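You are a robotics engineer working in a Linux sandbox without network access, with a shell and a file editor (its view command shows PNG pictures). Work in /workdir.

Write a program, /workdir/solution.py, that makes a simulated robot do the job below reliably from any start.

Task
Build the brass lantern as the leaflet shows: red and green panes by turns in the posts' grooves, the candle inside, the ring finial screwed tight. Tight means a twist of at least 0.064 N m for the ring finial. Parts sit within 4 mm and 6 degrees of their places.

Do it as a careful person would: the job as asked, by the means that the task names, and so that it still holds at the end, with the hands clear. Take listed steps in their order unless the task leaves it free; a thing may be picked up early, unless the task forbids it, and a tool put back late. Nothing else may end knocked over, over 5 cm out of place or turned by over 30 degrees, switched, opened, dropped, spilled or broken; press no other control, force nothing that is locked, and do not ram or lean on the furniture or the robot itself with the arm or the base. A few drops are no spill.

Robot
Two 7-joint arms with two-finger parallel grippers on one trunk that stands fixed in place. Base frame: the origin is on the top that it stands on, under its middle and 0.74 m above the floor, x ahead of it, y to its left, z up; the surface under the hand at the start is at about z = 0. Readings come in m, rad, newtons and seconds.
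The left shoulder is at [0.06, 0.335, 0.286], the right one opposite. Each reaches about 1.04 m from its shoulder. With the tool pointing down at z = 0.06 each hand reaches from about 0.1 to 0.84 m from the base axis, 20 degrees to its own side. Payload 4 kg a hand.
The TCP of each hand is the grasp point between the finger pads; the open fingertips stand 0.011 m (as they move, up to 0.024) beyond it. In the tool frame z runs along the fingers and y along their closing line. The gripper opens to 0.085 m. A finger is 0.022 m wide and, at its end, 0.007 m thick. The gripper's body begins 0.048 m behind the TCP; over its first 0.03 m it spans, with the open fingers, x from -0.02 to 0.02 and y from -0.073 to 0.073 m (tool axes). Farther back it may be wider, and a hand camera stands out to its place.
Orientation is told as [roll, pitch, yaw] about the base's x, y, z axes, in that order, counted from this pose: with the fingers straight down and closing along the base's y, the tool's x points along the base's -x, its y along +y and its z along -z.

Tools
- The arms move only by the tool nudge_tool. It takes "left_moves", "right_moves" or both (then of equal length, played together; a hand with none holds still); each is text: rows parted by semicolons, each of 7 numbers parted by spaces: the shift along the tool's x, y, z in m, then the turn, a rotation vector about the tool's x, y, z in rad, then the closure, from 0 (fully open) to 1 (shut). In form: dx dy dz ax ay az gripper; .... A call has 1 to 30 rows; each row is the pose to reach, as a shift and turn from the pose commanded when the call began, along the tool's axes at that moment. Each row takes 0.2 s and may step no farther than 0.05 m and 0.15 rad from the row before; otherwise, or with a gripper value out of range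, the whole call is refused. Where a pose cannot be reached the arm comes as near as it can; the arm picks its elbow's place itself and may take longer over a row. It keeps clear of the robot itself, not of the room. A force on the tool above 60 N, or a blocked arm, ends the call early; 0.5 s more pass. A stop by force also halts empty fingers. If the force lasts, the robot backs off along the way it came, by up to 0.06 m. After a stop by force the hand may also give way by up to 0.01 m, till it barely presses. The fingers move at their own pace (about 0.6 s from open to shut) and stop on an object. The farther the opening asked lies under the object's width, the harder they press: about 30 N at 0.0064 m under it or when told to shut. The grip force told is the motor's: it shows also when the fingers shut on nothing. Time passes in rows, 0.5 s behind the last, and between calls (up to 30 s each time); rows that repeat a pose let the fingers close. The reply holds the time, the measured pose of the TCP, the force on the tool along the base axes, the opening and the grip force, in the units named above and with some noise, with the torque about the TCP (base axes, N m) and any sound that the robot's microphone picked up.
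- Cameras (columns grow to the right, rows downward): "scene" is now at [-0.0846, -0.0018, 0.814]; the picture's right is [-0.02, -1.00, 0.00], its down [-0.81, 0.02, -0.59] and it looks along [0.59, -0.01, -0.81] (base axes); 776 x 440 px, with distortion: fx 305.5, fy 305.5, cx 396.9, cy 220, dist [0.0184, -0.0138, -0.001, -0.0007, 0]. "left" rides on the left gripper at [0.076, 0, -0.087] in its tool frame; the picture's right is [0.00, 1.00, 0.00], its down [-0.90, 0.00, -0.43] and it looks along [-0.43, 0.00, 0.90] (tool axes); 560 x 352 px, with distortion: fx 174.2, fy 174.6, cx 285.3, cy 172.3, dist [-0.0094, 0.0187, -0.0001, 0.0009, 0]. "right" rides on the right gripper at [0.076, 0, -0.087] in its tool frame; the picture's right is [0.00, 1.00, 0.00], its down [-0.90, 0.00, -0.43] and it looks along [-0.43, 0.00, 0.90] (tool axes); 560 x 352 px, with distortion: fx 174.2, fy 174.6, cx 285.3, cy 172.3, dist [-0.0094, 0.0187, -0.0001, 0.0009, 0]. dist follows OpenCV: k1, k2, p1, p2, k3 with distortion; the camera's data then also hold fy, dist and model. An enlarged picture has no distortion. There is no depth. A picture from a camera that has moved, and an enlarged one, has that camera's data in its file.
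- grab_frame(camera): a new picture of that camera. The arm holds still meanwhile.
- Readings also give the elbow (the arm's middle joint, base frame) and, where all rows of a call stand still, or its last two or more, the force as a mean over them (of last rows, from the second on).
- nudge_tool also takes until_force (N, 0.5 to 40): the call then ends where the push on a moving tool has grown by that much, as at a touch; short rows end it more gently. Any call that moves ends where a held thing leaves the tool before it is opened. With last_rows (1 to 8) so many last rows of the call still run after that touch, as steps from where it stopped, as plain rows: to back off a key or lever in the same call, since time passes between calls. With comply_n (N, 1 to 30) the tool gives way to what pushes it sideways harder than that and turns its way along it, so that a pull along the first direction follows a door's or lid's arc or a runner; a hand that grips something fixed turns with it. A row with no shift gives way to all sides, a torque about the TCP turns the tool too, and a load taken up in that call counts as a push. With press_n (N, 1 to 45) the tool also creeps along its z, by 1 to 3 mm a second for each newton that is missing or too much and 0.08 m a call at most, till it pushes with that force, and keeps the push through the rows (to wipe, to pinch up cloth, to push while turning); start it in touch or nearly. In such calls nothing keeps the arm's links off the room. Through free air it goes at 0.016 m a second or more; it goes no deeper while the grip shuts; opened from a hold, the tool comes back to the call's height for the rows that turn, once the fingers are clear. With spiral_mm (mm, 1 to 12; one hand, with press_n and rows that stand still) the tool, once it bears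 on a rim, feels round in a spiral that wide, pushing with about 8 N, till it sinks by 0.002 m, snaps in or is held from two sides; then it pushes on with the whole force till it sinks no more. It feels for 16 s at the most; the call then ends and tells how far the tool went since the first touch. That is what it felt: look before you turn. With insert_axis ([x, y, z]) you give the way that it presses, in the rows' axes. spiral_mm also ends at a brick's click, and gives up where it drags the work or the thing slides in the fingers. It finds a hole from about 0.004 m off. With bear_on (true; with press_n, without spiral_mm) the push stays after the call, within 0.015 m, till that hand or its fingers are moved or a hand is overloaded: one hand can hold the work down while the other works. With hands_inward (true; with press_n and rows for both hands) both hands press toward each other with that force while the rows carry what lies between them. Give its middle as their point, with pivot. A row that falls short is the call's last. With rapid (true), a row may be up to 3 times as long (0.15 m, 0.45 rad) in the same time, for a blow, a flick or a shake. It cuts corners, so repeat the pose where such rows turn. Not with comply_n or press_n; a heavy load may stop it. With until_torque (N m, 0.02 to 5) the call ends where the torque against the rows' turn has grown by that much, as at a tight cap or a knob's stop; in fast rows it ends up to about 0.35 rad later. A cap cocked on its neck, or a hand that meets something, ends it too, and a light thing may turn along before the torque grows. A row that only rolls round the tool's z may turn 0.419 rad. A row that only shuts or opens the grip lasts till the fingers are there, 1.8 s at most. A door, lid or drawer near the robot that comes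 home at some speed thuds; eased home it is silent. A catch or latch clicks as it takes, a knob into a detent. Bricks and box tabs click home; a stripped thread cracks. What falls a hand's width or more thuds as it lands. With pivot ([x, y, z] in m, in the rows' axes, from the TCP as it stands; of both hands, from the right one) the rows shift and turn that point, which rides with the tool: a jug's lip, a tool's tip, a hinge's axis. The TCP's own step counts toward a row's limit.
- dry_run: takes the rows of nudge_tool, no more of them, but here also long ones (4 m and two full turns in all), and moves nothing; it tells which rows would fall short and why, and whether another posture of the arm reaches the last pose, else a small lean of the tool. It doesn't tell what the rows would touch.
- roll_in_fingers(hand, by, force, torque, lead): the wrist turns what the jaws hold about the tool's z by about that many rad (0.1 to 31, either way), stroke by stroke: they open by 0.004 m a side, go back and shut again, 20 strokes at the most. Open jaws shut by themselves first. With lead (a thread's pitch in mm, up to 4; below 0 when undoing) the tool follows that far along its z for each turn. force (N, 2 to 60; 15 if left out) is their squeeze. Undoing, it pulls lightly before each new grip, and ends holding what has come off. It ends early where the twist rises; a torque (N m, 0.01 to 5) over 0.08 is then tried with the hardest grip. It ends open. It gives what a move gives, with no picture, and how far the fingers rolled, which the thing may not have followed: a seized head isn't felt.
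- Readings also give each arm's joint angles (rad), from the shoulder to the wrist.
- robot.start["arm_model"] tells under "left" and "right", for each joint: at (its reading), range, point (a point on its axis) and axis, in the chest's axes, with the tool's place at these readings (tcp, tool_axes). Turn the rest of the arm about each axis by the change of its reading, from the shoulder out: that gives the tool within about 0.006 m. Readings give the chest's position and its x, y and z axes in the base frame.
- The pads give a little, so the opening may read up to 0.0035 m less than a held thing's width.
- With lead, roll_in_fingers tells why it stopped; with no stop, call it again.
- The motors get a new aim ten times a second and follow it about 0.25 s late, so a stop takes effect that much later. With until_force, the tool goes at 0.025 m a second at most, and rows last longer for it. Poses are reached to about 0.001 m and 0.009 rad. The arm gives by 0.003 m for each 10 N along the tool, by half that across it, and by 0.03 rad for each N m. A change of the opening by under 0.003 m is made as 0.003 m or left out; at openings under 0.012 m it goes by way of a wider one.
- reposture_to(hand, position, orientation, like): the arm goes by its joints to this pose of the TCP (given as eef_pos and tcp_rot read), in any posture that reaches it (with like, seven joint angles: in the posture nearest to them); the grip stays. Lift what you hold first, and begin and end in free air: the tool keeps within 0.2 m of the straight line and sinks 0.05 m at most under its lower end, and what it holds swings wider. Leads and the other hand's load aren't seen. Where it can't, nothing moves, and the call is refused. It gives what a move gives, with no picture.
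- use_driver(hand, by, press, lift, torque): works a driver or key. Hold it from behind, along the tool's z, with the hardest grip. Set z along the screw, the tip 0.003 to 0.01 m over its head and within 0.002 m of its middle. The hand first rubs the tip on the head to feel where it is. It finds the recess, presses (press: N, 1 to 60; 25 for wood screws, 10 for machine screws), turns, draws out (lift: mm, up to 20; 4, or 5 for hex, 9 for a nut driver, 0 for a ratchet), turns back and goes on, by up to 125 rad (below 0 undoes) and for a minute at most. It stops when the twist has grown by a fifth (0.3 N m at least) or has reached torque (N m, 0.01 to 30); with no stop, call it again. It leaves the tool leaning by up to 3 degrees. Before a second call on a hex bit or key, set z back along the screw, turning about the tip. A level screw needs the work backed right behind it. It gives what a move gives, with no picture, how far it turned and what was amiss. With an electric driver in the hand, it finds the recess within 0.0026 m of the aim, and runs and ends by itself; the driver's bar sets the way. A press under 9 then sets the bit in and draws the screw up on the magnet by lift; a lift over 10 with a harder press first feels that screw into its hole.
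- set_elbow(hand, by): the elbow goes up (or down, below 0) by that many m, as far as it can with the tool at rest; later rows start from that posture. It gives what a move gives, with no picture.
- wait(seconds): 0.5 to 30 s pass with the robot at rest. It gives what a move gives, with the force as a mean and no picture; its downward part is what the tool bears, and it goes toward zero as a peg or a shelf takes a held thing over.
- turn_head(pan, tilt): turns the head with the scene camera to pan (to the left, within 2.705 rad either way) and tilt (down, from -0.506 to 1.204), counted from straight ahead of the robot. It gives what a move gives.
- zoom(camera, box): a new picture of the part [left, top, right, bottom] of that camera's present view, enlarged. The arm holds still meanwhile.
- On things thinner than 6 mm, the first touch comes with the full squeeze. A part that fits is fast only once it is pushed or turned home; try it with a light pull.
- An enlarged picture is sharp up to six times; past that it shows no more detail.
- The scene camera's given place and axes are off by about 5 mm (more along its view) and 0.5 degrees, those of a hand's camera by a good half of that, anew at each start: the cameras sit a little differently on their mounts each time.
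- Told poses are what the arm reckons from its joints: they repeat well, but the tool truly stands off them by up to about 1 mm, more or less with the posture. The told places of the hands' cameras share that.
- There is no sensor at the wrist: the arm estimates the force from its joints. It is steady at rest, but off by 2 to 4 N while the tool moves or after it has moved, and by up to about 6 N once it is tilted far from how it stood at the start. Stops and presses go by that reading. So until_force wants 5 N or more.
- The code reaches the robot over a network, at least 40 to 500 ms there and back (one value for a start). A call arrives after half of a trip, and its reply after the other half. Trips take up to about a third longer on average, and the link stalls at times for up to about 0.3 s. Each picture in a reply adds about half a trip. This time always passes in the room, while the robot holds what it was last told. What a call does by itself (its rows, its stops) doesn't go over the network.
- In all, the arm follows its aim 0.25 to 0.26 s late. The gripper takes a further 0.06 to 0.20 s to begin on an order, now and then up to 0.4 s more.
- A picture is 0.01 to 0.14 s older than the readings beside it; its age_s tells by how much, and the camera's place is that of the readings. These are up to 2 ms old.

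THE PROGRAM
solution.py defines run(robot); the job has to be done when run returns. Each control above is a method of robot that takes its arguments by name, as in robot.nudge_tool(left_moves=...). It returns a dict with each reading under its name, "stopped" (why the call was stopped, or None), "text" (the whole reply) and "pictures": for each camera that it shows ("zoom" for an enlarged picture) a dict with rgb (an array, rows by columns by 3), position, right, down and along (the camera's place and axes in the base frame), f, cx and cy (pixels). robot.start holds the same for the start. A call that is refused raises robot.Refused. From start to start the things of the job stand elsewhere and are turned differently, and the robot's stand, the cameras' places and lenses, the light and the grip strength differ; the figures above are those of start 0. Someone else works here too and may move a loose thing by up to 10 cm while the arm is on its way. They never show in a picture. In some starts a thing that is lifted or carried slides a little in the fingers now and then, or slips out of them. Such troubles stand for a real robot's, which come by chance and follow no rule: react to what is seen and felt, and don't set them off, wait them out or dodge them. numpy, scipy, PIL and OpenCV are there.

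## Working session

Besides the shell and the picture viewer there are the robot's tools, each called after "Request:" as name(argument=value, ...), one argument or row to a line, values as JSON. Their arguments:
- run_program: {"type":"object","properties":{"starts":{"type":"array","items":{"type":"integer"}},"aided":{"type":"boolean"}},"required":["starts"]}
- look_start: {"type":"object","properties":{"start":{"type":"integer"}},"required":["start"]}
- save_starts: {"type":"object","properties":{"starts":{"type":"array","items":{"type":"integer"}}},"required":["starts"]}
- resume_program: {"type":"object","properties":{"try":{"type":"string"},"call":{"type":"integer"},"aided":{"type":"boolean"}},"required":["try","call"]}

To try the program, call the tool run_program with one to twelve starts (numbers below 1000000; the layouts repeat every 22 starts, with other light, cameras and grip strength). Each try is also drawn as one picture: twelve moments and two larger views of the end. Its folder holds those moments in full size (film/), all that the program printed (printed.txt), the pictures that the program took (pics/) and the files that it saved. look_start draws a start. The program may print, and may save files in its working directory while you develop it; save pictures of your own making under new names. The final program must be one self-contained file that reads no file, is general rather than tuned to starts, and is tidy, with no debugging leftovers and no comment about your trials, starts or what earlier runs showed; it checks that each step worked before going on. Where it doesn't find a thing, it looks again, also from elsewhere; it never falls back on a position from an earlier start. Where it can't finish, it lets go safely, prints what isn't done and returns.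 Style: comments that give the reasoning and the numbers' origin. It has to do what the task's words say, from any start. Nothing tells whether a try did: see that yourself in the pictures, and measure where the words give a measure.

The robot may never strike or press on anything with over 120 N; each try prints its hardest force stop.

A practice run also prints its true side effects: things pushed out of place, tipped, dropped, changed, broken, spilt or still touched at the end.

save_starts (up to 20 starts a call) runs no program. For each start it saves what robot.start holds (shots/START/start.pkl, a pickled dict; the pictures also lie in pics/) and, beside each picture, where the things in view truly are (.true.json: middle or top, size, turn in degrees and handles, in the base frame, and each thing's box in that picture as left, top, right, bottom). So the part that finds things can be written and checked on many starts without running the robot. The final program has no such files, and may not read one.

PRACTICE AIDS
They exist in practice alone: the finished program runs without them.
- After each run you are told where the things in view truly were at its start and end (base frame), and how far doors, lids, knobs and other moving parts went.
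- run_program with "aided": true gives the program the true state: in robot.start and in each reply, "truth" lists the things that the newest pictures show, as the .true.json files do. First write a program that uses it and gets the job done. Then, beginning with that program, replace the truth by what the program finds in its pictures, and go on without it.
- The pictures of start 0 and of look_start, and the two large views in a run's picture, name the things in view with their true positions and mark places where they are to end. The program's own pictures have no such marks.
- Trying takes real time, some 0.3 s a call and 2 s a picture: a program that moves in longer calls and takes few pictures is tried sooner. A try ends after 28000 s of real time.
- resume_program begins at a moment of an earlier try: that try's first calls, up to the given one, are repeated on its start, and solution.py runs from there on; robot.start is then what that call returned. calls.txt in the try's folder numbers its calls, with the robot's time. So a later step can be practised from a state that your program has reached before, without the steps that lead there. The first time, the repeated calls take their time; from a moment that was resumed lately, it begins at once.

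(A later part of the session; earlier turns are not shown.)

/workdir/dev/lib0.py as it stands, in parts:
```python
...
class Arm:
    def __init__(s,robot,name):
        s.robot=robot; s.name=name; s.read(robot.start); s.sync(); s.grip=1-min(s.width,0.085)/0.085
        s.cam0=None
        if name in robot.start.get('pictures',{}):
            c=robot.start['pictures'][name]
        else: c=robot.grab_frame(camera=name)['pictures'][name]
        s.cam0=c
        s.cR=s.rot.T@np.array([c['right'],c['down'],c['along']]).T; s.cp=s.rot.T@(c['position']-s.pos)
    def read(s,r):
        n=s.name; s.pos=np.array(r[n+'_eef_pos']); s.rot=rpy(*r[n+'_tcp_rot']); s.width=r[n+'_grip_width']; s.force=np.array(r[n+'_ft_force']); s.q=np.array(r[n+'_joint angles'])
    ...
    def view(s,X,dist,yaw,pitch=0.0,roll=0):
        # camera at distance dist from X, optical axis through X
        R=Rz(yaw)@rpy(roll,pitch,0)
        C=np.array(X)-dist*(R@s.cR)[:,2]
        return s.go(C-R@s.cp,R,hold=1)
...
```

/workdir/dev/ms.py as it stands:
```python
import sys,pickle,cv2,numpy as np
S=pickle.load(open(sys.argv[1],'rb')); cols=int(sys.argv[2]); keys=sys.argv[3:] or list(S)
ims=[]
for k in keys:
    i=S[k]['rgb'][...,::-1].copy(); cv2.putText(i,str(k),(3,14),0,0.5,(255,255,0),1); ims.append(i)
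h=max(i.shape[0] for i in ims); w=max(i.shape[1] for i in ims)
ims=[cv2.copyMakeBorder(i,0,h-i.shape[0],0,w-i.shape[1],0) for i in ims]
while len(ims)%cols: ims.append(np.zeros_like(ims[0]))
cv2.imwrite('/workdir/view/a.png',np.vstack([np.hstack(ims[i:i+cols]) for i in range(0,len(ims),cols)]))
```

Request:
run_program(
  starts=[3],
  aided=true,
)

```text
start 3: the program ran to its end; ended at 68 s after 47 calls; force stops 0; side effects: none; picture: runs/009_start3/film.png
truly, at the start (base frame, m): lantern base middle [0.453, -0.001, 0.013], turned 2.0 degrees; grooved post middle [0.45, -0.26, 0.067], turned 0.0 degrees; grooved post middle [0.45, -0.207, 0.067], turned 0.0 degrees; grooved post middle [0.45, -0.154, 0.067], turned 0.0 degrees; grooved post middle [0.506, -0.26, 0.067], turned 0.0 degrees; grooved post middle [0.506, -0.207, 0.067], turned 0.0 degrees; grooved post middle [0.506, -0.154, 0.067], turned 0.0 degrees; red pane middle [0.62, 0.201, 0.058], turned 91.0 degrees; green pane middle [0.55, 0.201, 0.058], turned 91.0 degrees; red pane middle [0.585, 0.201, 0.058], turned 91.0 degrees; green pane middle [0.48, 0.2, 0.058], turned 91.0 degrees; red pane middle [0.445, 0.2, 0.058], turned 91.0 degrees; green pane middle [0.515, 0.2, 0.058], turned 91.0 degrees; candle cup middle [0.677, -0.402, 0.014], turned -135.0 degrees; lantern candle middle [0.626, -0.302, 0.039], turned -27.0 degrees; lantern crown middle [0.591, 0.383, 0.021], turned 43.0 degrees
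truly, at the end (base frame, m): lantern base middle [0.453, -0.001, 0.013], turned 2.0 degrees; grooved post middle [0.45, -0.26, 0.067], turned 0.0 degrees; grooved post middle [0.45, -0.207, 0.067], turned 0.0 degrees; grooved post middle [0.45, -0.154, 0.067], turned 0.0 degrees; grooved post middle [0.506, -0.26, 0.067], turned 0.0 degrees; grooved post middle [0.506, -0.207, 0.067], turned 0.0 degrees; grooved post middle [0.506, -0.154, 0.067], turned 0.0 degrees; red pane middle [0.62, 0.201, 0.058], turned 91.0 degrees; green pane middle [0.55, 0.201, 0.058], turned 91.0 degrees; red pane middle [0.585, 0.201, 0.058], turned 91.0 degrees; green pane middle [0.48, 0.2, 0.058], turned 91.0 degrees; red pane middle [0.445, 0.2, 0.058], turned 91.0 degrees; green pane middle [0.515, 0.2, 0.058], turned 91.0 degrees; candle cup middle [0.677, -0.402, 0.014], turned -135.0 degrees; lantern candle middle [0.626, -0.302, 0.039], turned -27.0 degrees; lantern crown middle [0.591, 0.383, 0.021], turned 43.0 degrees
```

```bash
cd /workdir; cat runs/009_start3/printed.txt; python3 dev/ms.py runs/009_start3/shots.pkl 3 left0 left1 left2 left9 det1 det2
```

```text
(no output)
```

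View /workdir/view/a.png

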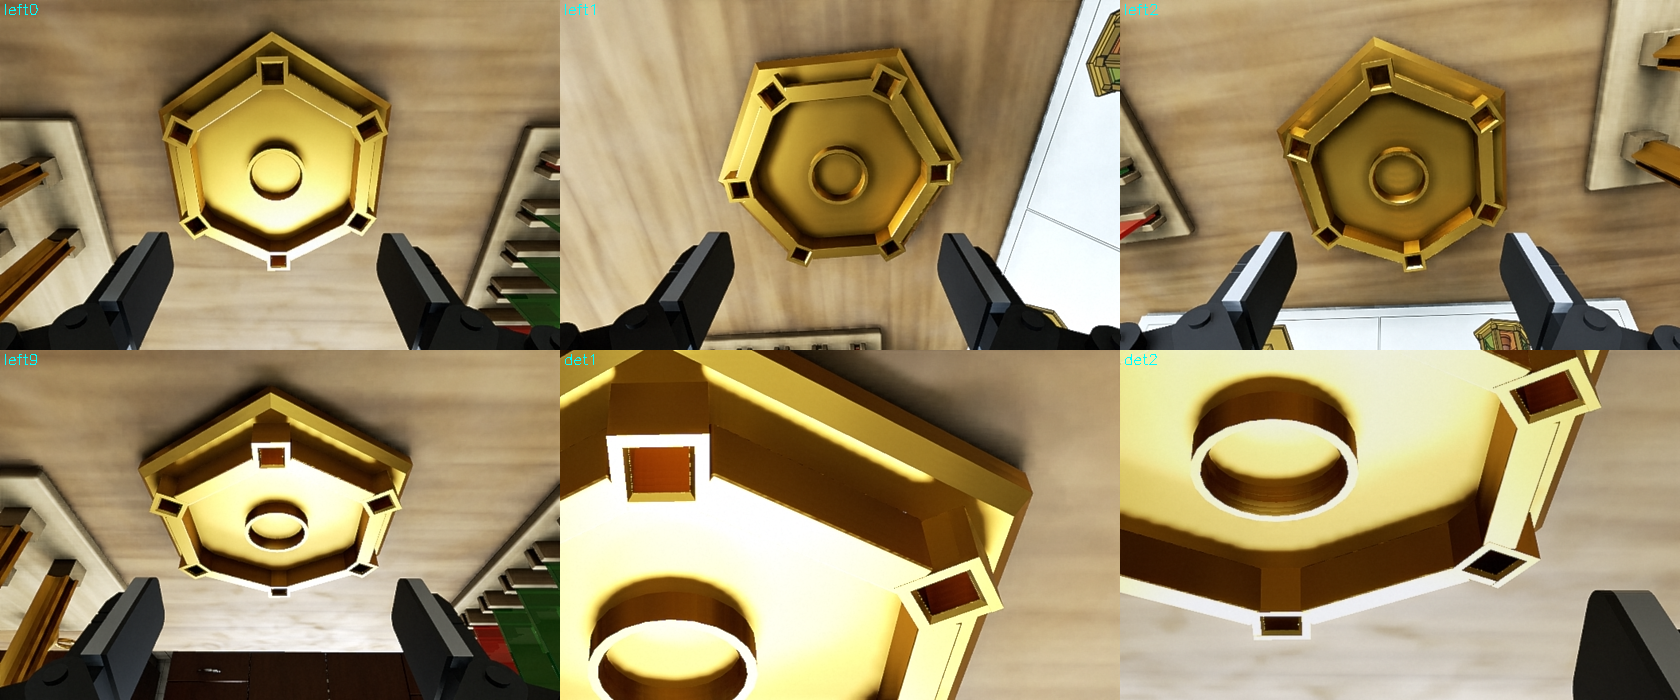

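```bash
cd /workdir; cat > dev/core.py <<'EOF'
import numpy as np, cv2, pickle
from scipy.spatial import ConvexHull
from scipy.spatial.transform import Rotation
np.set_printoptions(precision=4,suppress=True,linewidth=200)
MM=1e-3
def pose(p=(0,0,0),w=(0,0,0)):
    T=np.eye(4); T[:3,:3]=cv2.Rodrigues(np.array(w,float))[0]; T[:3,3]=p; return T
def turn(a): return pose(w=(0,0,a))
inv=np.linalg.inv
def apply(T,P): return np.asarray(P,float)@T[:3,:3].T+T[:3,3]
def unit(v): return v/np.maximum(np.linalg.norm(v,axis=-1,keepdims=True),1e-12)
def rotvec(T): return Rotation.from_matrix(T[:3,:3]).as_rotvec()
def yaw_of(T): return np.arctan2(T[1,0],T[0,0])
def tilt_of(T): return np.arccos(np.clip(T[2,2],-1,1))
def ngon(r,z,n=6):
    a=np.arange(n)*2*np.pi/n
    return np.stack([r*np.cos(a),r*np.sin(a),np.full(n,z)],1)
def hexagon(apothem,z): return ngon(apothem/np.cos(np.pi/6),z)
def rect(a,b,z,x=0): return np.array([[x+a,b,z],[x-a,b,z],[x-a,-b,z],[x+a,-b,z]],float)
class Shape:
    def __init__(s,step=2.0):
        s.step=step; s.P=np.zeros((0,3)); s.D=np.zeros((0,3)); s.rho=np.zeros(0); s.solids=[]; s.counts=[]; s.fixed=None
    def add(s,P,D,rho):
        s.P=np.vstack([s.P,P*MM]); s.D=np.vstack([s.D,unit(D)]); s.rho=np.r_[s.rho,np.broadcast_to(rho,len(P))*MM]
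    def num(s,length):
        n=max(1,int(round(length/s.step))) if s.fixed is None else s.fixed[len(s.counts)]
        s.counts.append(n); return n
    def lines(s,A,B):
        for a,b in zip(np.array(A,float),np.array(B,float)):
            n=s.num(np.linalg.norm(b-a)); t=(np.arange(n)[:,None]+0.5)/n
            s.add(a+t*(b-a),np.tile(b-a,(n,1)),0)
    def loops(s,*L):
        for p in L: s.lines(p,np.roll(p,-1,0))
    def circle(s,r,z):
        P=ngon(r,z,s.num(2*np.pi*r)); s.add(P,np.cross([0,0,1],P),0)
    def barrel(s,r,z0,z1):
        n=s.num(z1-z0); z=z0+(np.arange(n)+0.5)/n*(z1-z0)
        for side in(-r,r): s.add(np.outer(z,[0,0,1]),np.tile([0,0,1.],(n,1)),side)
    def solid(s,rings,hole=None):
        def planes(r): return np.unique(ConvexHull(np.vstack(r)*MM).equations.round(7),axis=0)
        s.solids.append((planes(rings),None if hole is None else planes(hole)))
    def outline(s,eye):
        v=eye-s.P; side=np.cross(s.D,v); d=np.linalg.norm(side,axis=1,keepdims=True)+1e-9; side=side/d
        k=np.clip(s.rho[:,None]/d,-0.99,0.99)
        return s.P+s.rho[:,None]*(side*np.sqrt(1-k*k)+np.cross(side,s.D)*k)
    def hides(s,P,eye):
        v=eye-P; L=np.linalg.norm(v,axis=1); v=v/L[:,None]
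        def span(E,grow):
            num=grow-(P@E[:,:3].T+E[:,3]); den=v@E[:,:3].T
            den=np.where(np.abs(den)<1e-9,1e-9,den); t=num/den
            return np.where(den<0,t,0).max(1).clip(0),np.minimum(np.where(den>0,t,9).min(1),L)
        out=np.zeros(len(P),bool)
        for E,H in s.solids:
            a,b=span(E,-1e-4); hit=b>a
            if H is not None and hit.any():
                c,d=span(H,1e-4); hit&=(c>a)|(d<b)
            out|=hit
        return out
class View:
    def __init__(s,pic,fix=np.eye(4)):
        s.rgb=pic['rgb']; s.f=pic['f']; s.c=np.array([pic['cx'],pic['cy']])
        s.told=pose(pic['position']); s.told[:3,:3]=Rotation.from_matrix(np.array([pic['right'],pic['down'],pic['along']]).T).as_matrix()
        s.T=s.told@fix; s.blockers=[]; s.cache={}
        s.size=np.array(s.rgb.shape[1::-1])
    def pixels(s,Pc): return s.c+s.f*Pc[...,:2]/np.maximum(Pc[...,2:],1e-3)
    def project(s,P): return s.pixels(apply(inv(s.T),P))
    def gradient(s,blur):
        if blur not in s.cache:
            im=cv2.GaussianBlur(np.log(s.rgb.astype(np.float32)+30),(0,0),blur)
            mean=im.mean(2,keepdims=True); im=mean+CHROMA*(im-mean)
            s.cache[blur]=[cv2.Sobel(im,-1,a,1-a,scale=blur/8) for a in(1,0)]
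        return s.cache[blur]
    def strength(s,uv,n,blur):
        u,v=uv[...,0].astype(np.float32),uv[...,1].astype(np.float32)
        gx,gy=(cv2.remap(g,u,v,cv2.INTER_LINEAR) for g in s.gradient(blur))
        nx,ny=n[...,0,None],n[...,1,None]
        across=((gx*nx+gy*ny)**2).sum(-1); along=((gy*nx-gx*ny)**2).sum(-1)
        return np.sqrt(np.maximum(across-2*along,0))
CHROMA=2.0; G0=0.08
def seen_edges(view,shape,T):
    """T: camera<-part"""
    eye=inv(T)[:3,3]; P=shape.outline(eye); Pc=apply(T,P); uv=view.pixels(Pc)
    ok=(Pc[:,2]>0.02)&(uv>3).all(1)&(uv<view.size-4).all(1)
    d=view.pixels(Pc+1e-4*shape.D@T[:3,:3].T)-uv
    ok&=np.linalg.norm(d,axis=1)>0.25e-4*view.f/np.maximum(Pc[:,2],1e-3)
    ok[ok]=~shape.hides(P[ok],eye)
    for other,To in view.blockers:
        B=inv(To)@view.T
        ok[ok]=~other.hides(apply(B,Pc[ok]),B[:3,3])
    d=unit(d[ok]); return np.flatnonzero(ok),uv[ok],np.stack([-d[:,1],d[:,0]],1),Pc[ok,2]
def fit(views,model,sigma,widths,x=None,info=False):
    """model(x,view)->(shape,T camera<-part)"""
    sigma=np.array(sigma,float); x=np.zeros(len(sigma)) if x is None else np.array(x,float)
    for width in widths:
        J,S,G,W=[],[],[],[]
        for v in views:
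            shape,T=model(x,v); idx,uv,n,depth=seen_edges(v,shape,T)
            if not len(idx): continue
            cols=[]
            for k in range(len(x)):
                y=x.copy(); y[k]+=1e-3*sigma[k]; sh,Tk=model(y,v)
                cols.append(((v.pixels(apply(Tk,sh.outline(inv(Tk)[:3,3])[idx]))-uv)*n).sum(1)*1e3)
            w=max(width*MM*v.f/np.median(depth),0.9)
            s=np.linspace(-3*w,3*w,25); blur=max(1,2**round(np.log2(w/4)))
            g=v.strength(uv[:,None]+s[:,None]*n[:,None],n[:,None],blur)
            peak=(g[:,1:-1]>g[:,:-2])&(g[:,1:-1]>=g[:,2:])
            off=0.5*(g[:,:-2]-g[:,2:])/np.minimum(g[:,:-2]-2*g[:,1:-1]+g[:,2:],-1e-9)
            g=g[:,1:-1]
            S.append((s[1:-1]+off.clip(-.5,.5)*(s[1]-s[0]))/w); G.append(peak*g*g/(g*g+G0**2)); J.append(np.stack(cols,1)/w)
        if not J: return x,0.0
        J,S,G=np.vstack(J),np.vstack(S),np.vstack(G); d=np.zeros(len(x))
        for _ in range(8):
            w=G*np.exp(-0.5*(S-(J@d)[:,None])**2); tot=w.sum(1); w=w/(tot+0.15)[:,None]
            H=J.T@(J*w.sum(1)[:,None])+np.eye(len(x))
            d=np.linalg.solve(H,J.T@(w*S).sum(1)-x/sigma)
        x=x+d*sigma
    score=np.minimum(tot,1).mean()
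    if info: return x,score,np.sqrt(np.diag(inv(H)))*sigma,len(tot)
    return x,score
def overlay(view,items,k=1):
    im=cv2.resize(view.rgb,None,fx=k,fy=k,interpolation=cv2.INTER_CUBIC)
    for shape,T in items:
        idx,uv,n,_=seen_edges(view,shape,T)
        for p in (uv+0.5)*k-0.5: cv2.circle(im,tuple(np.round(p*16).astype(int)),8,(0,60,255),-1,cv2.LINE_AA,4)
    return im
def save(ims,cols=1,f='/workdir/view/a.png'):
    ims=list(ims)
    h=max(i.shape[0] for i in ims); w=max(i.shape[1] for i in ims)
    ims=[cv2.copyMakeBorder(i,0,h-i.shape[0],0,w-i.shape[1],0) for i in ims]
    while len(ims)%cols: ims.append(np.zeros_like(ims[0]))
    cv2.imwrite(f,np.vstack([np.hstack(ims[i:i+cols]) for i in range(0,len(ims),cols)])[...,::-1])
def ray(v,u,w): return unit(v.T[:3,:3]@np.r_[(np.array([u,w])-v.c)/v.f,1])
def onz(v,u,w,z):
    d=ray(v,u,w); return v.T[:3,3]+d*(z-v.T[2,3])/d[2]
def tri(obs):
    A=np.zeros((3,3)); b=np.zeros(3)
    for c,u,v in obs:
        d=ray(c,u,v); M=np.eye(3)-np.outer(d,d); A+=M; b+=M@c.T[:3,3]
    return np.linalg.solve(A,b)
class Param:
    """shape builder with named dimensions, for measuring"""
    def __init__(s,build,dims,free):
        s.build=build; s.dims=dict(dims); s.free=free; s.memo={}; sh=Shape(1.5); build(sh,**dims); s.counts=sh.counts
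    def __call__(s,x):
        key=tuple(x)
        if key not in s.memo:
            if len(s.memo)>100: s.memo.clear()
            sh=Shape(); sh.fixed=s.counts; s.build(sh,**s.val(x)); s.memo[key]=sh
        return s.memo[key]
    def val(s,x):
        d=dict(s.dims)
        for k,v in zip(s.free,x): d[k]+=v
        return d
EOF
cat > dev/m_base.py <<'EOF'
exec(open('/workdir/dev/core.py').read())
def base(s,a0,a1,h,wo,wi,H,R,so,si,ro,ri,rh,Hs):
    s.loops(hexagon(a0,0),hexagon(a1,h)); s.lines(hexagon(a0,0),hexagon(a1,h)); s.solid([hexagon(a0,0),hexagon(a1,h)])
    s.solid([hexagon(wo,h),hexagon(wo,H-0.2)],[hexagon(wi,0),hexagon(wi,40)])
    for k in range(6):
        T=turn(k*np.pi/3); M=turn(k*np.pi/3+np.pi/6)
        s.loops(apply(T,rect(si,si,Hs,R)))
        o=apply(T,rect(so,so,Hs,R)); s.lines(o[[1,3]],o[[2,0]])
        s.solid([apply(T,rect(so,so,z,R)) for z in (h,Hs)],[apply(T,rect(si,si,z,R)) for z in (0,40)])
        for a in(wo,wi): s.lines(apply(M,[[a,-20,H]]),apply(M,[[a,20,H]]))
    s.circle(ro,rh); s.circle(ri,rh); s.circle(ro,h)
    s.solid([ngon(ro,z,16) for z in (h,rh)],[ngon(ri+0.3,z,16) for z in (0,40)])
dims=dict(a0=71,a1=68,h=10,wo=57,wi=48,H=26,R=60.5,so=7.5,si=5.3,ro=18,ri=16,rh=17,Hs=26)
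S=pickle.load(open('/workdir/runs/009_start3/shots.pkl','rb'))
V=[]
for k,p in S.items():
    v=View(p); v.hand=p['hand']; v.name=k; V.append(v)
free=list(dims); P=Param(base,dims,free)
T0=pose([0.453,-0.001,0],[0,0,np.radians(2)])
def model(x,v):
    c=x[6:12] if v.hand=='left' else x[12:18]
    return P(x[18:]),inv(v.told@pose(c[:3],c[3:]))@T0@pose(x[:3],x[3:6])
sig=[.002,.002,.001,.003,.003,.02]+([.003]*3+[.005]*3)*2+[2]*len(free)
x,sc,sd,n=fit(V,model,sig,[2,1.5,1,.7,.5,.4,.3,.3],info=True)
print(sc,n); print(x[:6]*1000,x[6:12]*1000,x[12:18]*1000,sep='\n'); print(sd[:18]*1000)
print({k:round(v,2) for k,v in P.val(x[18:]).items()})
for v in V:
    sh,T=model(x,v); y,s2=fit([v],lambda y,v:(sh,T@pose([y[0],y[1],0],[0,0,y[2]])),[.002,.002,.02],[.6,.4,.3]); print(v.name,y*1000,round(s2,2))
D={v.name:v for v in V}
save([overlay(D[k],[model(x,D[k])],1.5) for k in('left1','right2','det1','det2')],2)
EOF
time python3 dev/m_base.py
```

```text
0.4742232323836515 23322
[ -1.118   -1.1265   6.7389 -19.6314  -6.8601  17.5946]
[ -1.5569   0.4477  -0.4355  -2.6378  11.609  -25.7098]
[ -2.8213  -2.5596  -1.8988   4.5041  18.4607 -13.872 ]
[0.0069 0.007  0.0655 0.3516 0.3331 0.8492 0.0808 0.0443 0.0813 0.1528 0.4084 0.7393 0.0867 0.0447 0.0865 0.1698 0.4196 0.796 ]
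{'a0': np.float64(71.9), 'a1': np.float64(71.78), 'h': np.float64(0.54), 'wo': np.float64(58.67), 'wi': np.float64(48.87), 'H': np.float64(20.41), 'R': np.float64(62.09), 'so': np.float64(6.91), 'si': np.float64(6.88), 'ro': np.float64(17.75), 'ri': np.float64(17.72), 'rh': np.float64(13.75), 'Hs': np.float64(20.06)}
left0 [ 0.5974 -0.8475  3.1943] 0.55
left1 [ 0.2424 -0.255   0.4469] 0.59
left2 [ 0.0063 -0.1756  2.9628] 0.61
left3 [ 0.3379 -0.3702  1.3651] 0.55
left4 [ 0.0123 -0.4384  1.9664] 0.55
left5 [-0.3826 -0.5757  4.1998] 0.61
left6 [ 0.0555 -0.402   3.5344] 0.64
left7 [ 0.3013 -0.8187  2.1566] 0.55
left8 [ 0.2361 -0.4145 -0.1332] 0.66
left9 [-0.2102 -0.6705 -4.4444] 0.54
det1 [ 0.1909  0.4161 -0.9531] 0.49
det2 [ 0.1102  0.3258 -1.7977] 0.49
right0 [-0.045   0.2021 -1.698 ] 0.45
right1 [ 0.811   1.1084 -0.7696] 0.55
right2 [-0.6232  2.1371 -0.3309] 0.58
right3 [ -0.1437   1.1472 -13.37  ] 0.47
right4 [ 0.1635  0.3751 -1.3565] 0.46
right5 [-0.4757  1.2782  0.9262] 0.54
right6 [ 1.2003  1.272  -1.523 ] 0.51
right7 [-0.0849  0.6095 -6.6043] 0.5
right8 [ -0.3298   0.6243 -10.0216] 0.45
real	0m7.170s
user	0m8.287s
sys	0m0.421s
```

View /workdir/view/a.png

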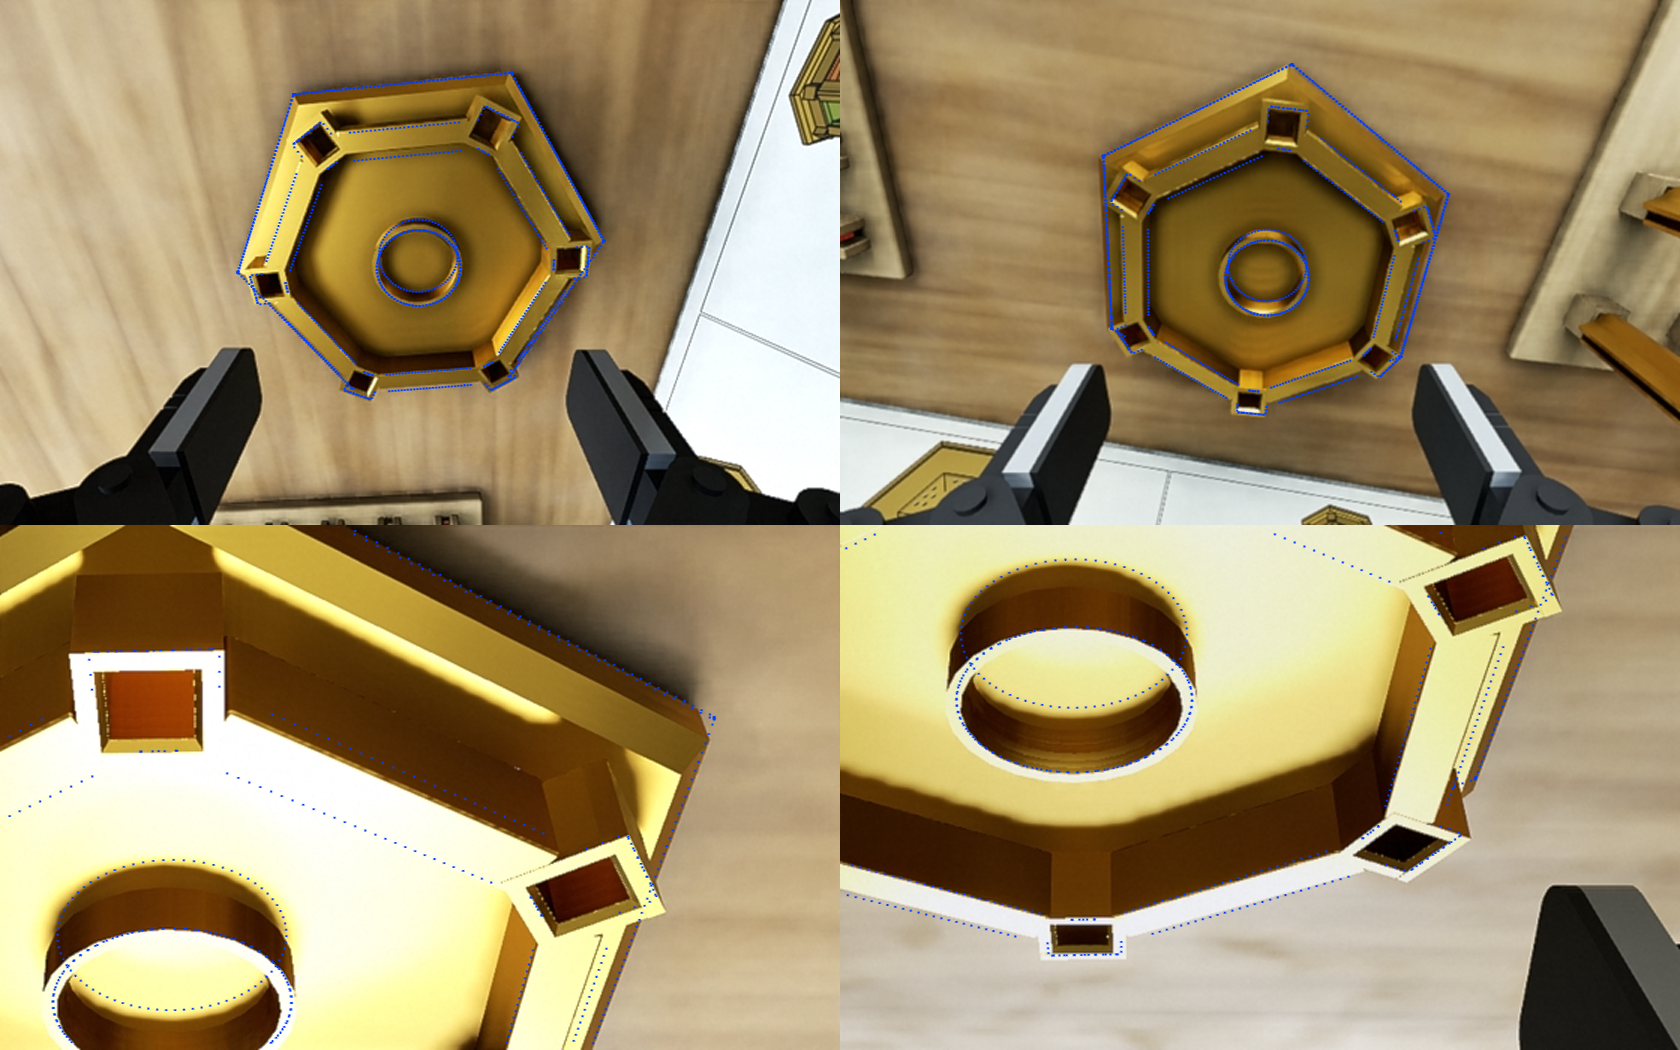

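```bash
cd /workdir; python3 - <<'EOF'
s=open('dev/core.py').read()
old=s[s.index("            im=cv2.GaussianBlur(np.log"):s.index("        return s.cache[blur]")]
new='''            im=s.rgb.astype(np.float32); level=cv2.GaussianBlur(im.mean(2),(0,0),3*blur)[...,None]+40
            im=cv2.GaussianBlur(im,(0,0),blur)
            mean=im.mean(2,keepdims=True); im=mean+CHROMA*(im-mean)
            s.cache[blur]=[cv2.Sobel(im,-1,a,1-a,scale=blur/8)/level for a in(1,0)]
'''
s=s.replace(old,new)
s+='''
def scan(views,Ts,kind,rs,zs,n=120,half=0.3):
    """edge evidence over (radius or apothem, z)"""
    Rr,Z=np.meshgrid(rs*MM,zs*MM); out=np.zeros(Rr.shape)
    if kind=='circle':
        a=np.arange(n)*2*np.pi/n; U=np.stack([np.cos(a),np.sin(a),0*a],1); D=np.cross([0,0,1],U)
    else:
        a=np.repeat(np.arange(6)*np.pi/3+np.pi/6,n//6); N=np.stack([np.cos(a),np.sin(a),0*a],1); D=np.cross([0,0,1],N); U=N+D*np.tile(np.linspace(-half,half,n//6),6)[:,None]
    for v,T in zip(views,Ts):
        P=Rr.reshape(-1,1,1)*U+Z.reshape(-1,1,1)*np.array([0,0,1.]); Pc=apply(T,P); uv=v.pixels(Pc); d=unit(v.pixels(Pc+1e-4*D@T[:3,:3].T)-uv)
        g=v.strength(uv,np.stack([-d[...,1],d[...,0]],-1),0.7); out+=(g*g/(g*g+G0**2)).mean(1).reshape(out.shape)
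    out/=len(views)
    from scipy.ndimage import maximum_filter
    pk=np.argwhere((out==maximum_filter(out,9))&(out>0.3*out.max()))
    pk=sorted(pk,key=lambda p:-out[tuple(p)])[:12]
    print(kind,[(round(float(rs[j]),1),round(float(zs[i]),1),round(float(out[i,j]),2)) for i,j in pk])
    im=cv2.applyColorMap((255*out/out.max()).astype(np.uint8)[::-1],cv2.COLORMAP_TURBO)[...,::-1]
    return cv2.resize(np.ascontiguousarray(im),None,fx=3,fy=3)
'''
open('dev/core.py','w').write(s)
EOF
cat > dev/m_base.py <<'EOF'
exec(open('/workdir/dev/core.py').read())
def base(s,R,si,so):
    h=9;H=26
    s.loops(hexagon(71,0)); s.solid([hexagon(71,0),hexagon(71,3),hexagon(66,h)])
    s.solid([hexagon(57,h),hexagon(57,H-0.2)],[hexagon(48,0),hexagon(48,40)])
    for k in range(6):
        T=turn(k*np.pi/3); M=turn(k*np.pi/3+np.pi/6)
        s.loops(apply(T,rect(si,si,H,R)))
        o=apply(T,rect(so,so,H,R)); s.lines(o[[1,3]],o[[2,0]])
        s.solid([apply(T,rect(so,so,z,R)) for z in (h,H)],[apply(T,rect(si,si,z,R)) for z in (0,40)])
dims=dict(R=60.5,so=7.7,si=5.6)
S=pickle.load(open('/workdir/runs/009_start3/shots.pkl','rb'))
V=[]
for k,p in S.items():
    v=View(p); v.hand=p['hand']; v.name=k; V.append(v)
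P=Param(base,dims,list(dims))
T0=pose([0.453,-0.001,0],[0,0,np.radians(2)])
def model(x,v):
    c=x[6:12] if v.hand=='left' else x[12:18]
    return P(x[18:]),inv(v.told@pose(c[:3],c[3:]))@T0@pose(x[:3],x[3:6])
sig=[.002,.002,.001,.001,.001,.02]+([.002]*3+[.004]*3)*2+[.001]*3
x,sc,sd,n=fit(V,model,sig,[2,1.5,1,.7,.5],info=True)
sig[-3:]=[.3]*3
x,sc,sd,n=fit(V,model,sig,[.5,.4,.3,.3,.3,.3],x,info=True)
print(sc,n); print(x[:6]*1000,x[6:12]*1000,x[12:18]*1000,sep='\n'); print(sd[:18]*1000)
print({k:round(float(v),2) for k,v in P.val(x[18:]).items()})
Ts=[]
for v in V:
    sh,T=model(x,v); y,s2=fit([v],lambda y,v:(sh,T@pose([y[0],y[1],0],[0,0,y[2]])),[.002,.002,.02],[.6,.4,.3]); print(v.name,y*1000,round(s2,2)); Ts.append(T@pose([y[0],y[1],0],[0,0,y[2]]))
a=scan(V,Ts,'hex',np.arange(42,76,.25),np.arange(-3,30,.25)); b=scan(V,Ts,'circle',np.arange(10,24,.25),np.arange(-3,30,.25))
D={v.name:v for v in V}
save([overlay(D[k],[model(x,D[k])],1.) for k in('det1','det2')]+[a,b],2)
EOF
time python3 dev/m_base.py
```

```text
0.4388642326910966 6956
[ -0.7763  -0.6258   1.0517   0.1623   0.0558 -10.485 ]
[ 1.9036  0.232   2.5014 -3.0616  0.3656  0.8937]
[-4.1402 -3.9493  1.4865  1.265  19.7019 15.6022]
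[0.0144 0.0141 0.0614 0.5486 0.4791 1.4329 0.1492 0.0741 0.0793 0.2436 0.7524 1.2549 0.1467 0.0688 0.0851 0.2599 0.7114 1.3236]
{'R': 61.24, 'so': 8.05, 'si': 5.6}
left0 [ 0.0018 -0.3708  0.2419] 0.64
left1 [ 0.6661 -0.1215 12.6316] 0.4
left2 [ 0.4917 -0.1069 -2.6383] 0.38
left3 [-0.139  -0.3647 -3.5555] 0.34
left4 [-0.5097 -0.6906  3.1874] 0.34
left5 [ 0.0316 -0.6439  1.8684] 0.4
left6 [-1.77   -0.7683  3.3091] 0.59
left7 [ 0.0918 -0.1253  1.8816] 0.76
left8 [ 0.1088 -0.69    0.6721] 0.69
left9 [0.0653 0.1036 1.1955] 0.56
det1 [0.0866 0.3296 2.3703] 0.65
det2 [0.2475 0.4949 3.434 ] 0.8
right0 [0.5252 0.5574 0.0838] 0.55
right1 [-1.0717  1.0479  0.381 ] 0.45
right2 [-0.0824  0.3679  6.6119] 0.42
right3 [0.543  0.3256 0.6261] 0.45
right4 [ 0.7697 -0.0733 15.3033] 0.4
right5 [-0.3517 -0.0347 -1.3995] 0.65
right6 [-0.7191  0.2025 12.494 ] 0.43
right7 [-0.1566  0.2371 -5.0922] 0.44
right8 [-0.1427  0.4353 -9.4715] 0.63
hex [(48.5, 26.0, 0.56), (71.0, 6.2, 0.54), (70.5, 7.5, 0.54), (48.8, 12.5, 0.53), (46.8, 9.2, 0.49), (47.8, 16.2, 0.49), (46.0, 14.0, 0.47), (71.0, -3.0, 0.47), (66.2, 12.2, 0.46), (47.0, 18.5, 0.46), (56.2, -1.0, 0.46), (65.2, 15.0, 0.45)]
circle [(17.0, 18.5, 0.66), (17.2, 8.5, 0.58), (17.5, 10.5, 0.58), (15.5, 9.2, 0.57), (15.5, 12.0, 0.56)]
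real	0m21.423s
user	0m21.718s
sys	0m1.857s
```

View /workdir/view/a.png

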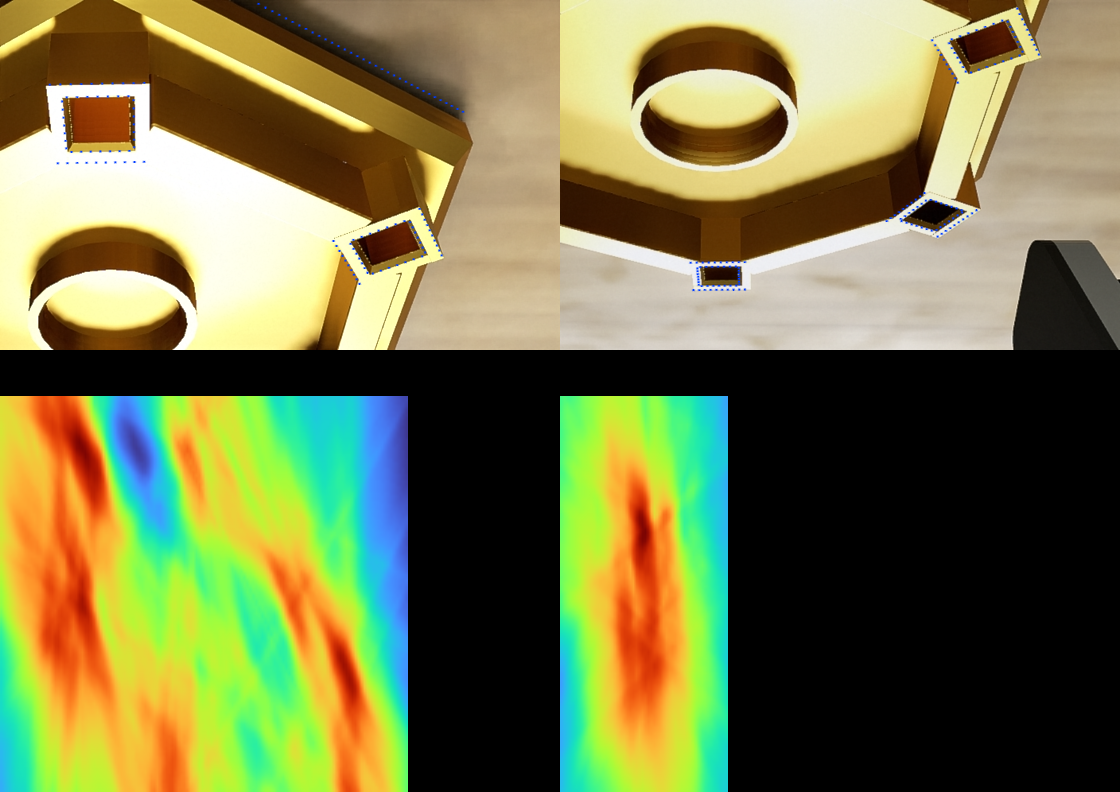

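```bash
cd /workdir; cat > dev/m_base.py <<'EOF'
exec(open('/workdir/dev/core.py').read())
def base(s,a0,h0,a1,h,wo,wi,R,so,si,ro,ri,rh):
    H=26
    s.loops(hexagon(a0,0),hexagon(a0,h0),hexagon(a1,h)); s.solid([hexagon(a0,0),hexagon(a0,h0),hexagon(a1,h)])
    s.solid([hexagon(wo,h),hexagon(wo,H-0.2)],[hexagon(wi,0),hexagon(wi,40)])
    for k in range(6):
        T=turn(k*np.pi/3); M=turn(k*np.pi/3+np.pi/6)
        s.loops(apply(T,rect(si,si,H,R)))
        o=apply(T,rect(so,so,H,R)); s.lines(o[[1,3]],o[[2,0]])
        s.solid([apply(T,rect(so,so,z,R)) for z in (h,H)],[apply(T,rect(si,si,z,R)) for z in (0,40)])
        for a in(wo,wi): s.lines(apply(M,[[a,-20,H]]),apply(M,[[a,20,H]]))
    s.circle(ro,rh); s.circle(ri,rh)
    s.solid([ngon(ro,z,16) for z in (h,rh)],[ngon(ri+0.3,z,16) for z in (0,40)])
dims=dict(a0=71,h0=6,a1=66,h=12,wo=57.3,wi=48.5,R=61,so=7.8,si=5.6,ro=18.7,ri=16.7,rh=18.5)
S=pickle.load(open('/workdir/runs/009_start3/shots.pkl','rb'))
V=[]
for k,p in S.items():
    v=View(p); v.hand=p['hand']; v.name=k; V.append(v)
P=Param(base,dims,list(dims))
T0=pose([0.453,-0.001,0],[0,0,np.radians(2)])
d=np.zeros(len(dims)); rng=np.random.default_rng(0)
for it in range(3):
  sh=P(d)
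  for v in V:
    T=inv(v.told)@T0
    if it==0:
        c=[fit([v],lambda y,v:(sh,T@pose(y[:3],y[3:])),[.003,.003,.003,.004,.004,.02],[1,.7,.5,.4,.3],x=np.r_[rng.normal(0,.002,3),0,0,0]) for i in range(8)]
        v.y,s=max(c,key=lambda r:r[1])
    else: v.y,s=fit([v],lambda y,v:(sh,T@pose(y[:3],y[3:])),[.003,.003,.003,.01,.01,.02],[.4,.3,.3],x=v.y)
    v.Tc=T@pose(v.y[:3],v.y[3:])
    if it==2: print(v.name,(v.y*1000).round(1),round(s,2))
  d,s=fit(V,lambda x,v:(P(x),v.Tc),[.01]+[1]*(len(d)-1),[.4,.3,.25],x=d)
  print(s,{k:round(float(v),2) for k,v in P.val(d).items()})
D={v.name:v for v in V}
save([overlay(D[k],[(P(d),D[k].Tc)],1.5) for k in('left1','right2','det1','det2')],2)
EOF
time python3 dev/m_base.py
```

```text
0.6592583638039266 {'a0': 70.82, 'h0': 5.97, 'a1': 66.27, 'h': 12.26, 'wo': 57.19, 'wi': 48.77, 'R': 61.18, 'so': 8.13, 'si': 5.45, 'ro': 18.74, 'ri': 16.37, 'rh': 20.1}
0.6787639072932122 {'a0': 70.84, 'h0': 6.08, 'a1': 66.31, 'h': 12.32, 'wo': 57.23, 'wi': 48.8, 'R': 61.23, 'so': 8.15, 'si': 5.44, 'ro': 18.74, 'ri': 16.37, 'rh': 20.13}
left0 [-2.4 -2.8  1.8  1.9 -5.2 -8.5] 0.72
left1 [-0.4 -3.5  1.9 12.1 -2.5 -7.6] 0.63
left2 [ 1.  -1.7  2.1 -0.9  7.2 -7.9] 0.68
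left3 [ -0.5  -0.5   2.2 -11.1  -2.1  -8. ] 0.67
left4 [ -0.6  -0.6   2.7 -14.3   2.9  -8.7] 0.72
left5 [ 0.9 -2.2  3.2  0.3 13.3 -6.7] 0.68
left6 [-0.6 -3.8  3.3 16.2  0.4 -6.3] 0.7
left7 [ -2.9  -2.7   3.1   0.9 -11.9  -7.7] 0.73
left8 [-1.6 -3.3  3.4 -1.5  3.4 -8.6] 0.73
left9 [-3.9 -2.3  2.2  4.3 10.3 -6.4] 0.61
det1 [-3.1 -1.8  1.5  8.5  6.5 -4.4] 0.63
det2 [-3.2 -1.9  1.7  7.4  4.  -4.9] 0.74
right0 [  2.9   0.1   2.5  -4.7 -12.5  -5.5] 0.7
right1 [ -1.1  -2.7   2.1 -12.1 -10.4  -2.8] 0.63
right2 [-4.4  1.1  2.5  3.3  9.9 -3.9] 0.66
right3 [-0.5  4.5  2.6 17.5 -6.6 -5.1] 0.61
right4 [-0.2  5.   3.6 23.1 -3.  -4.9] 0.68
right5 [-4.7  1.8  3.6  3.3 16.4 -5.1] 0.68
right6 [ -1.8  -3.2   3.5 -20.4   0.8  -6.4] 0.69
right7 [  3.5  -0.7   3.8  -6.1 -20.8  -5.8] 0.7
right8 [ 3.4 -0.5  1.6 -6.6 -4.1 -3.7] 0.71
0.6808195193906442 {'a0': 70.85, 'h0': 6.19, 'a1': 66.34, 'h': 12.35, 'wo': 57.27, 'wi': 48.84, 'R': 61.27, 'so': 8.16, 'si': 5.44, 'ro': 18.75, 'ri': 16.38, 'rh': 20.15}
real	0m20.083s
user	0m19.848s
sys	0m0.380s
```

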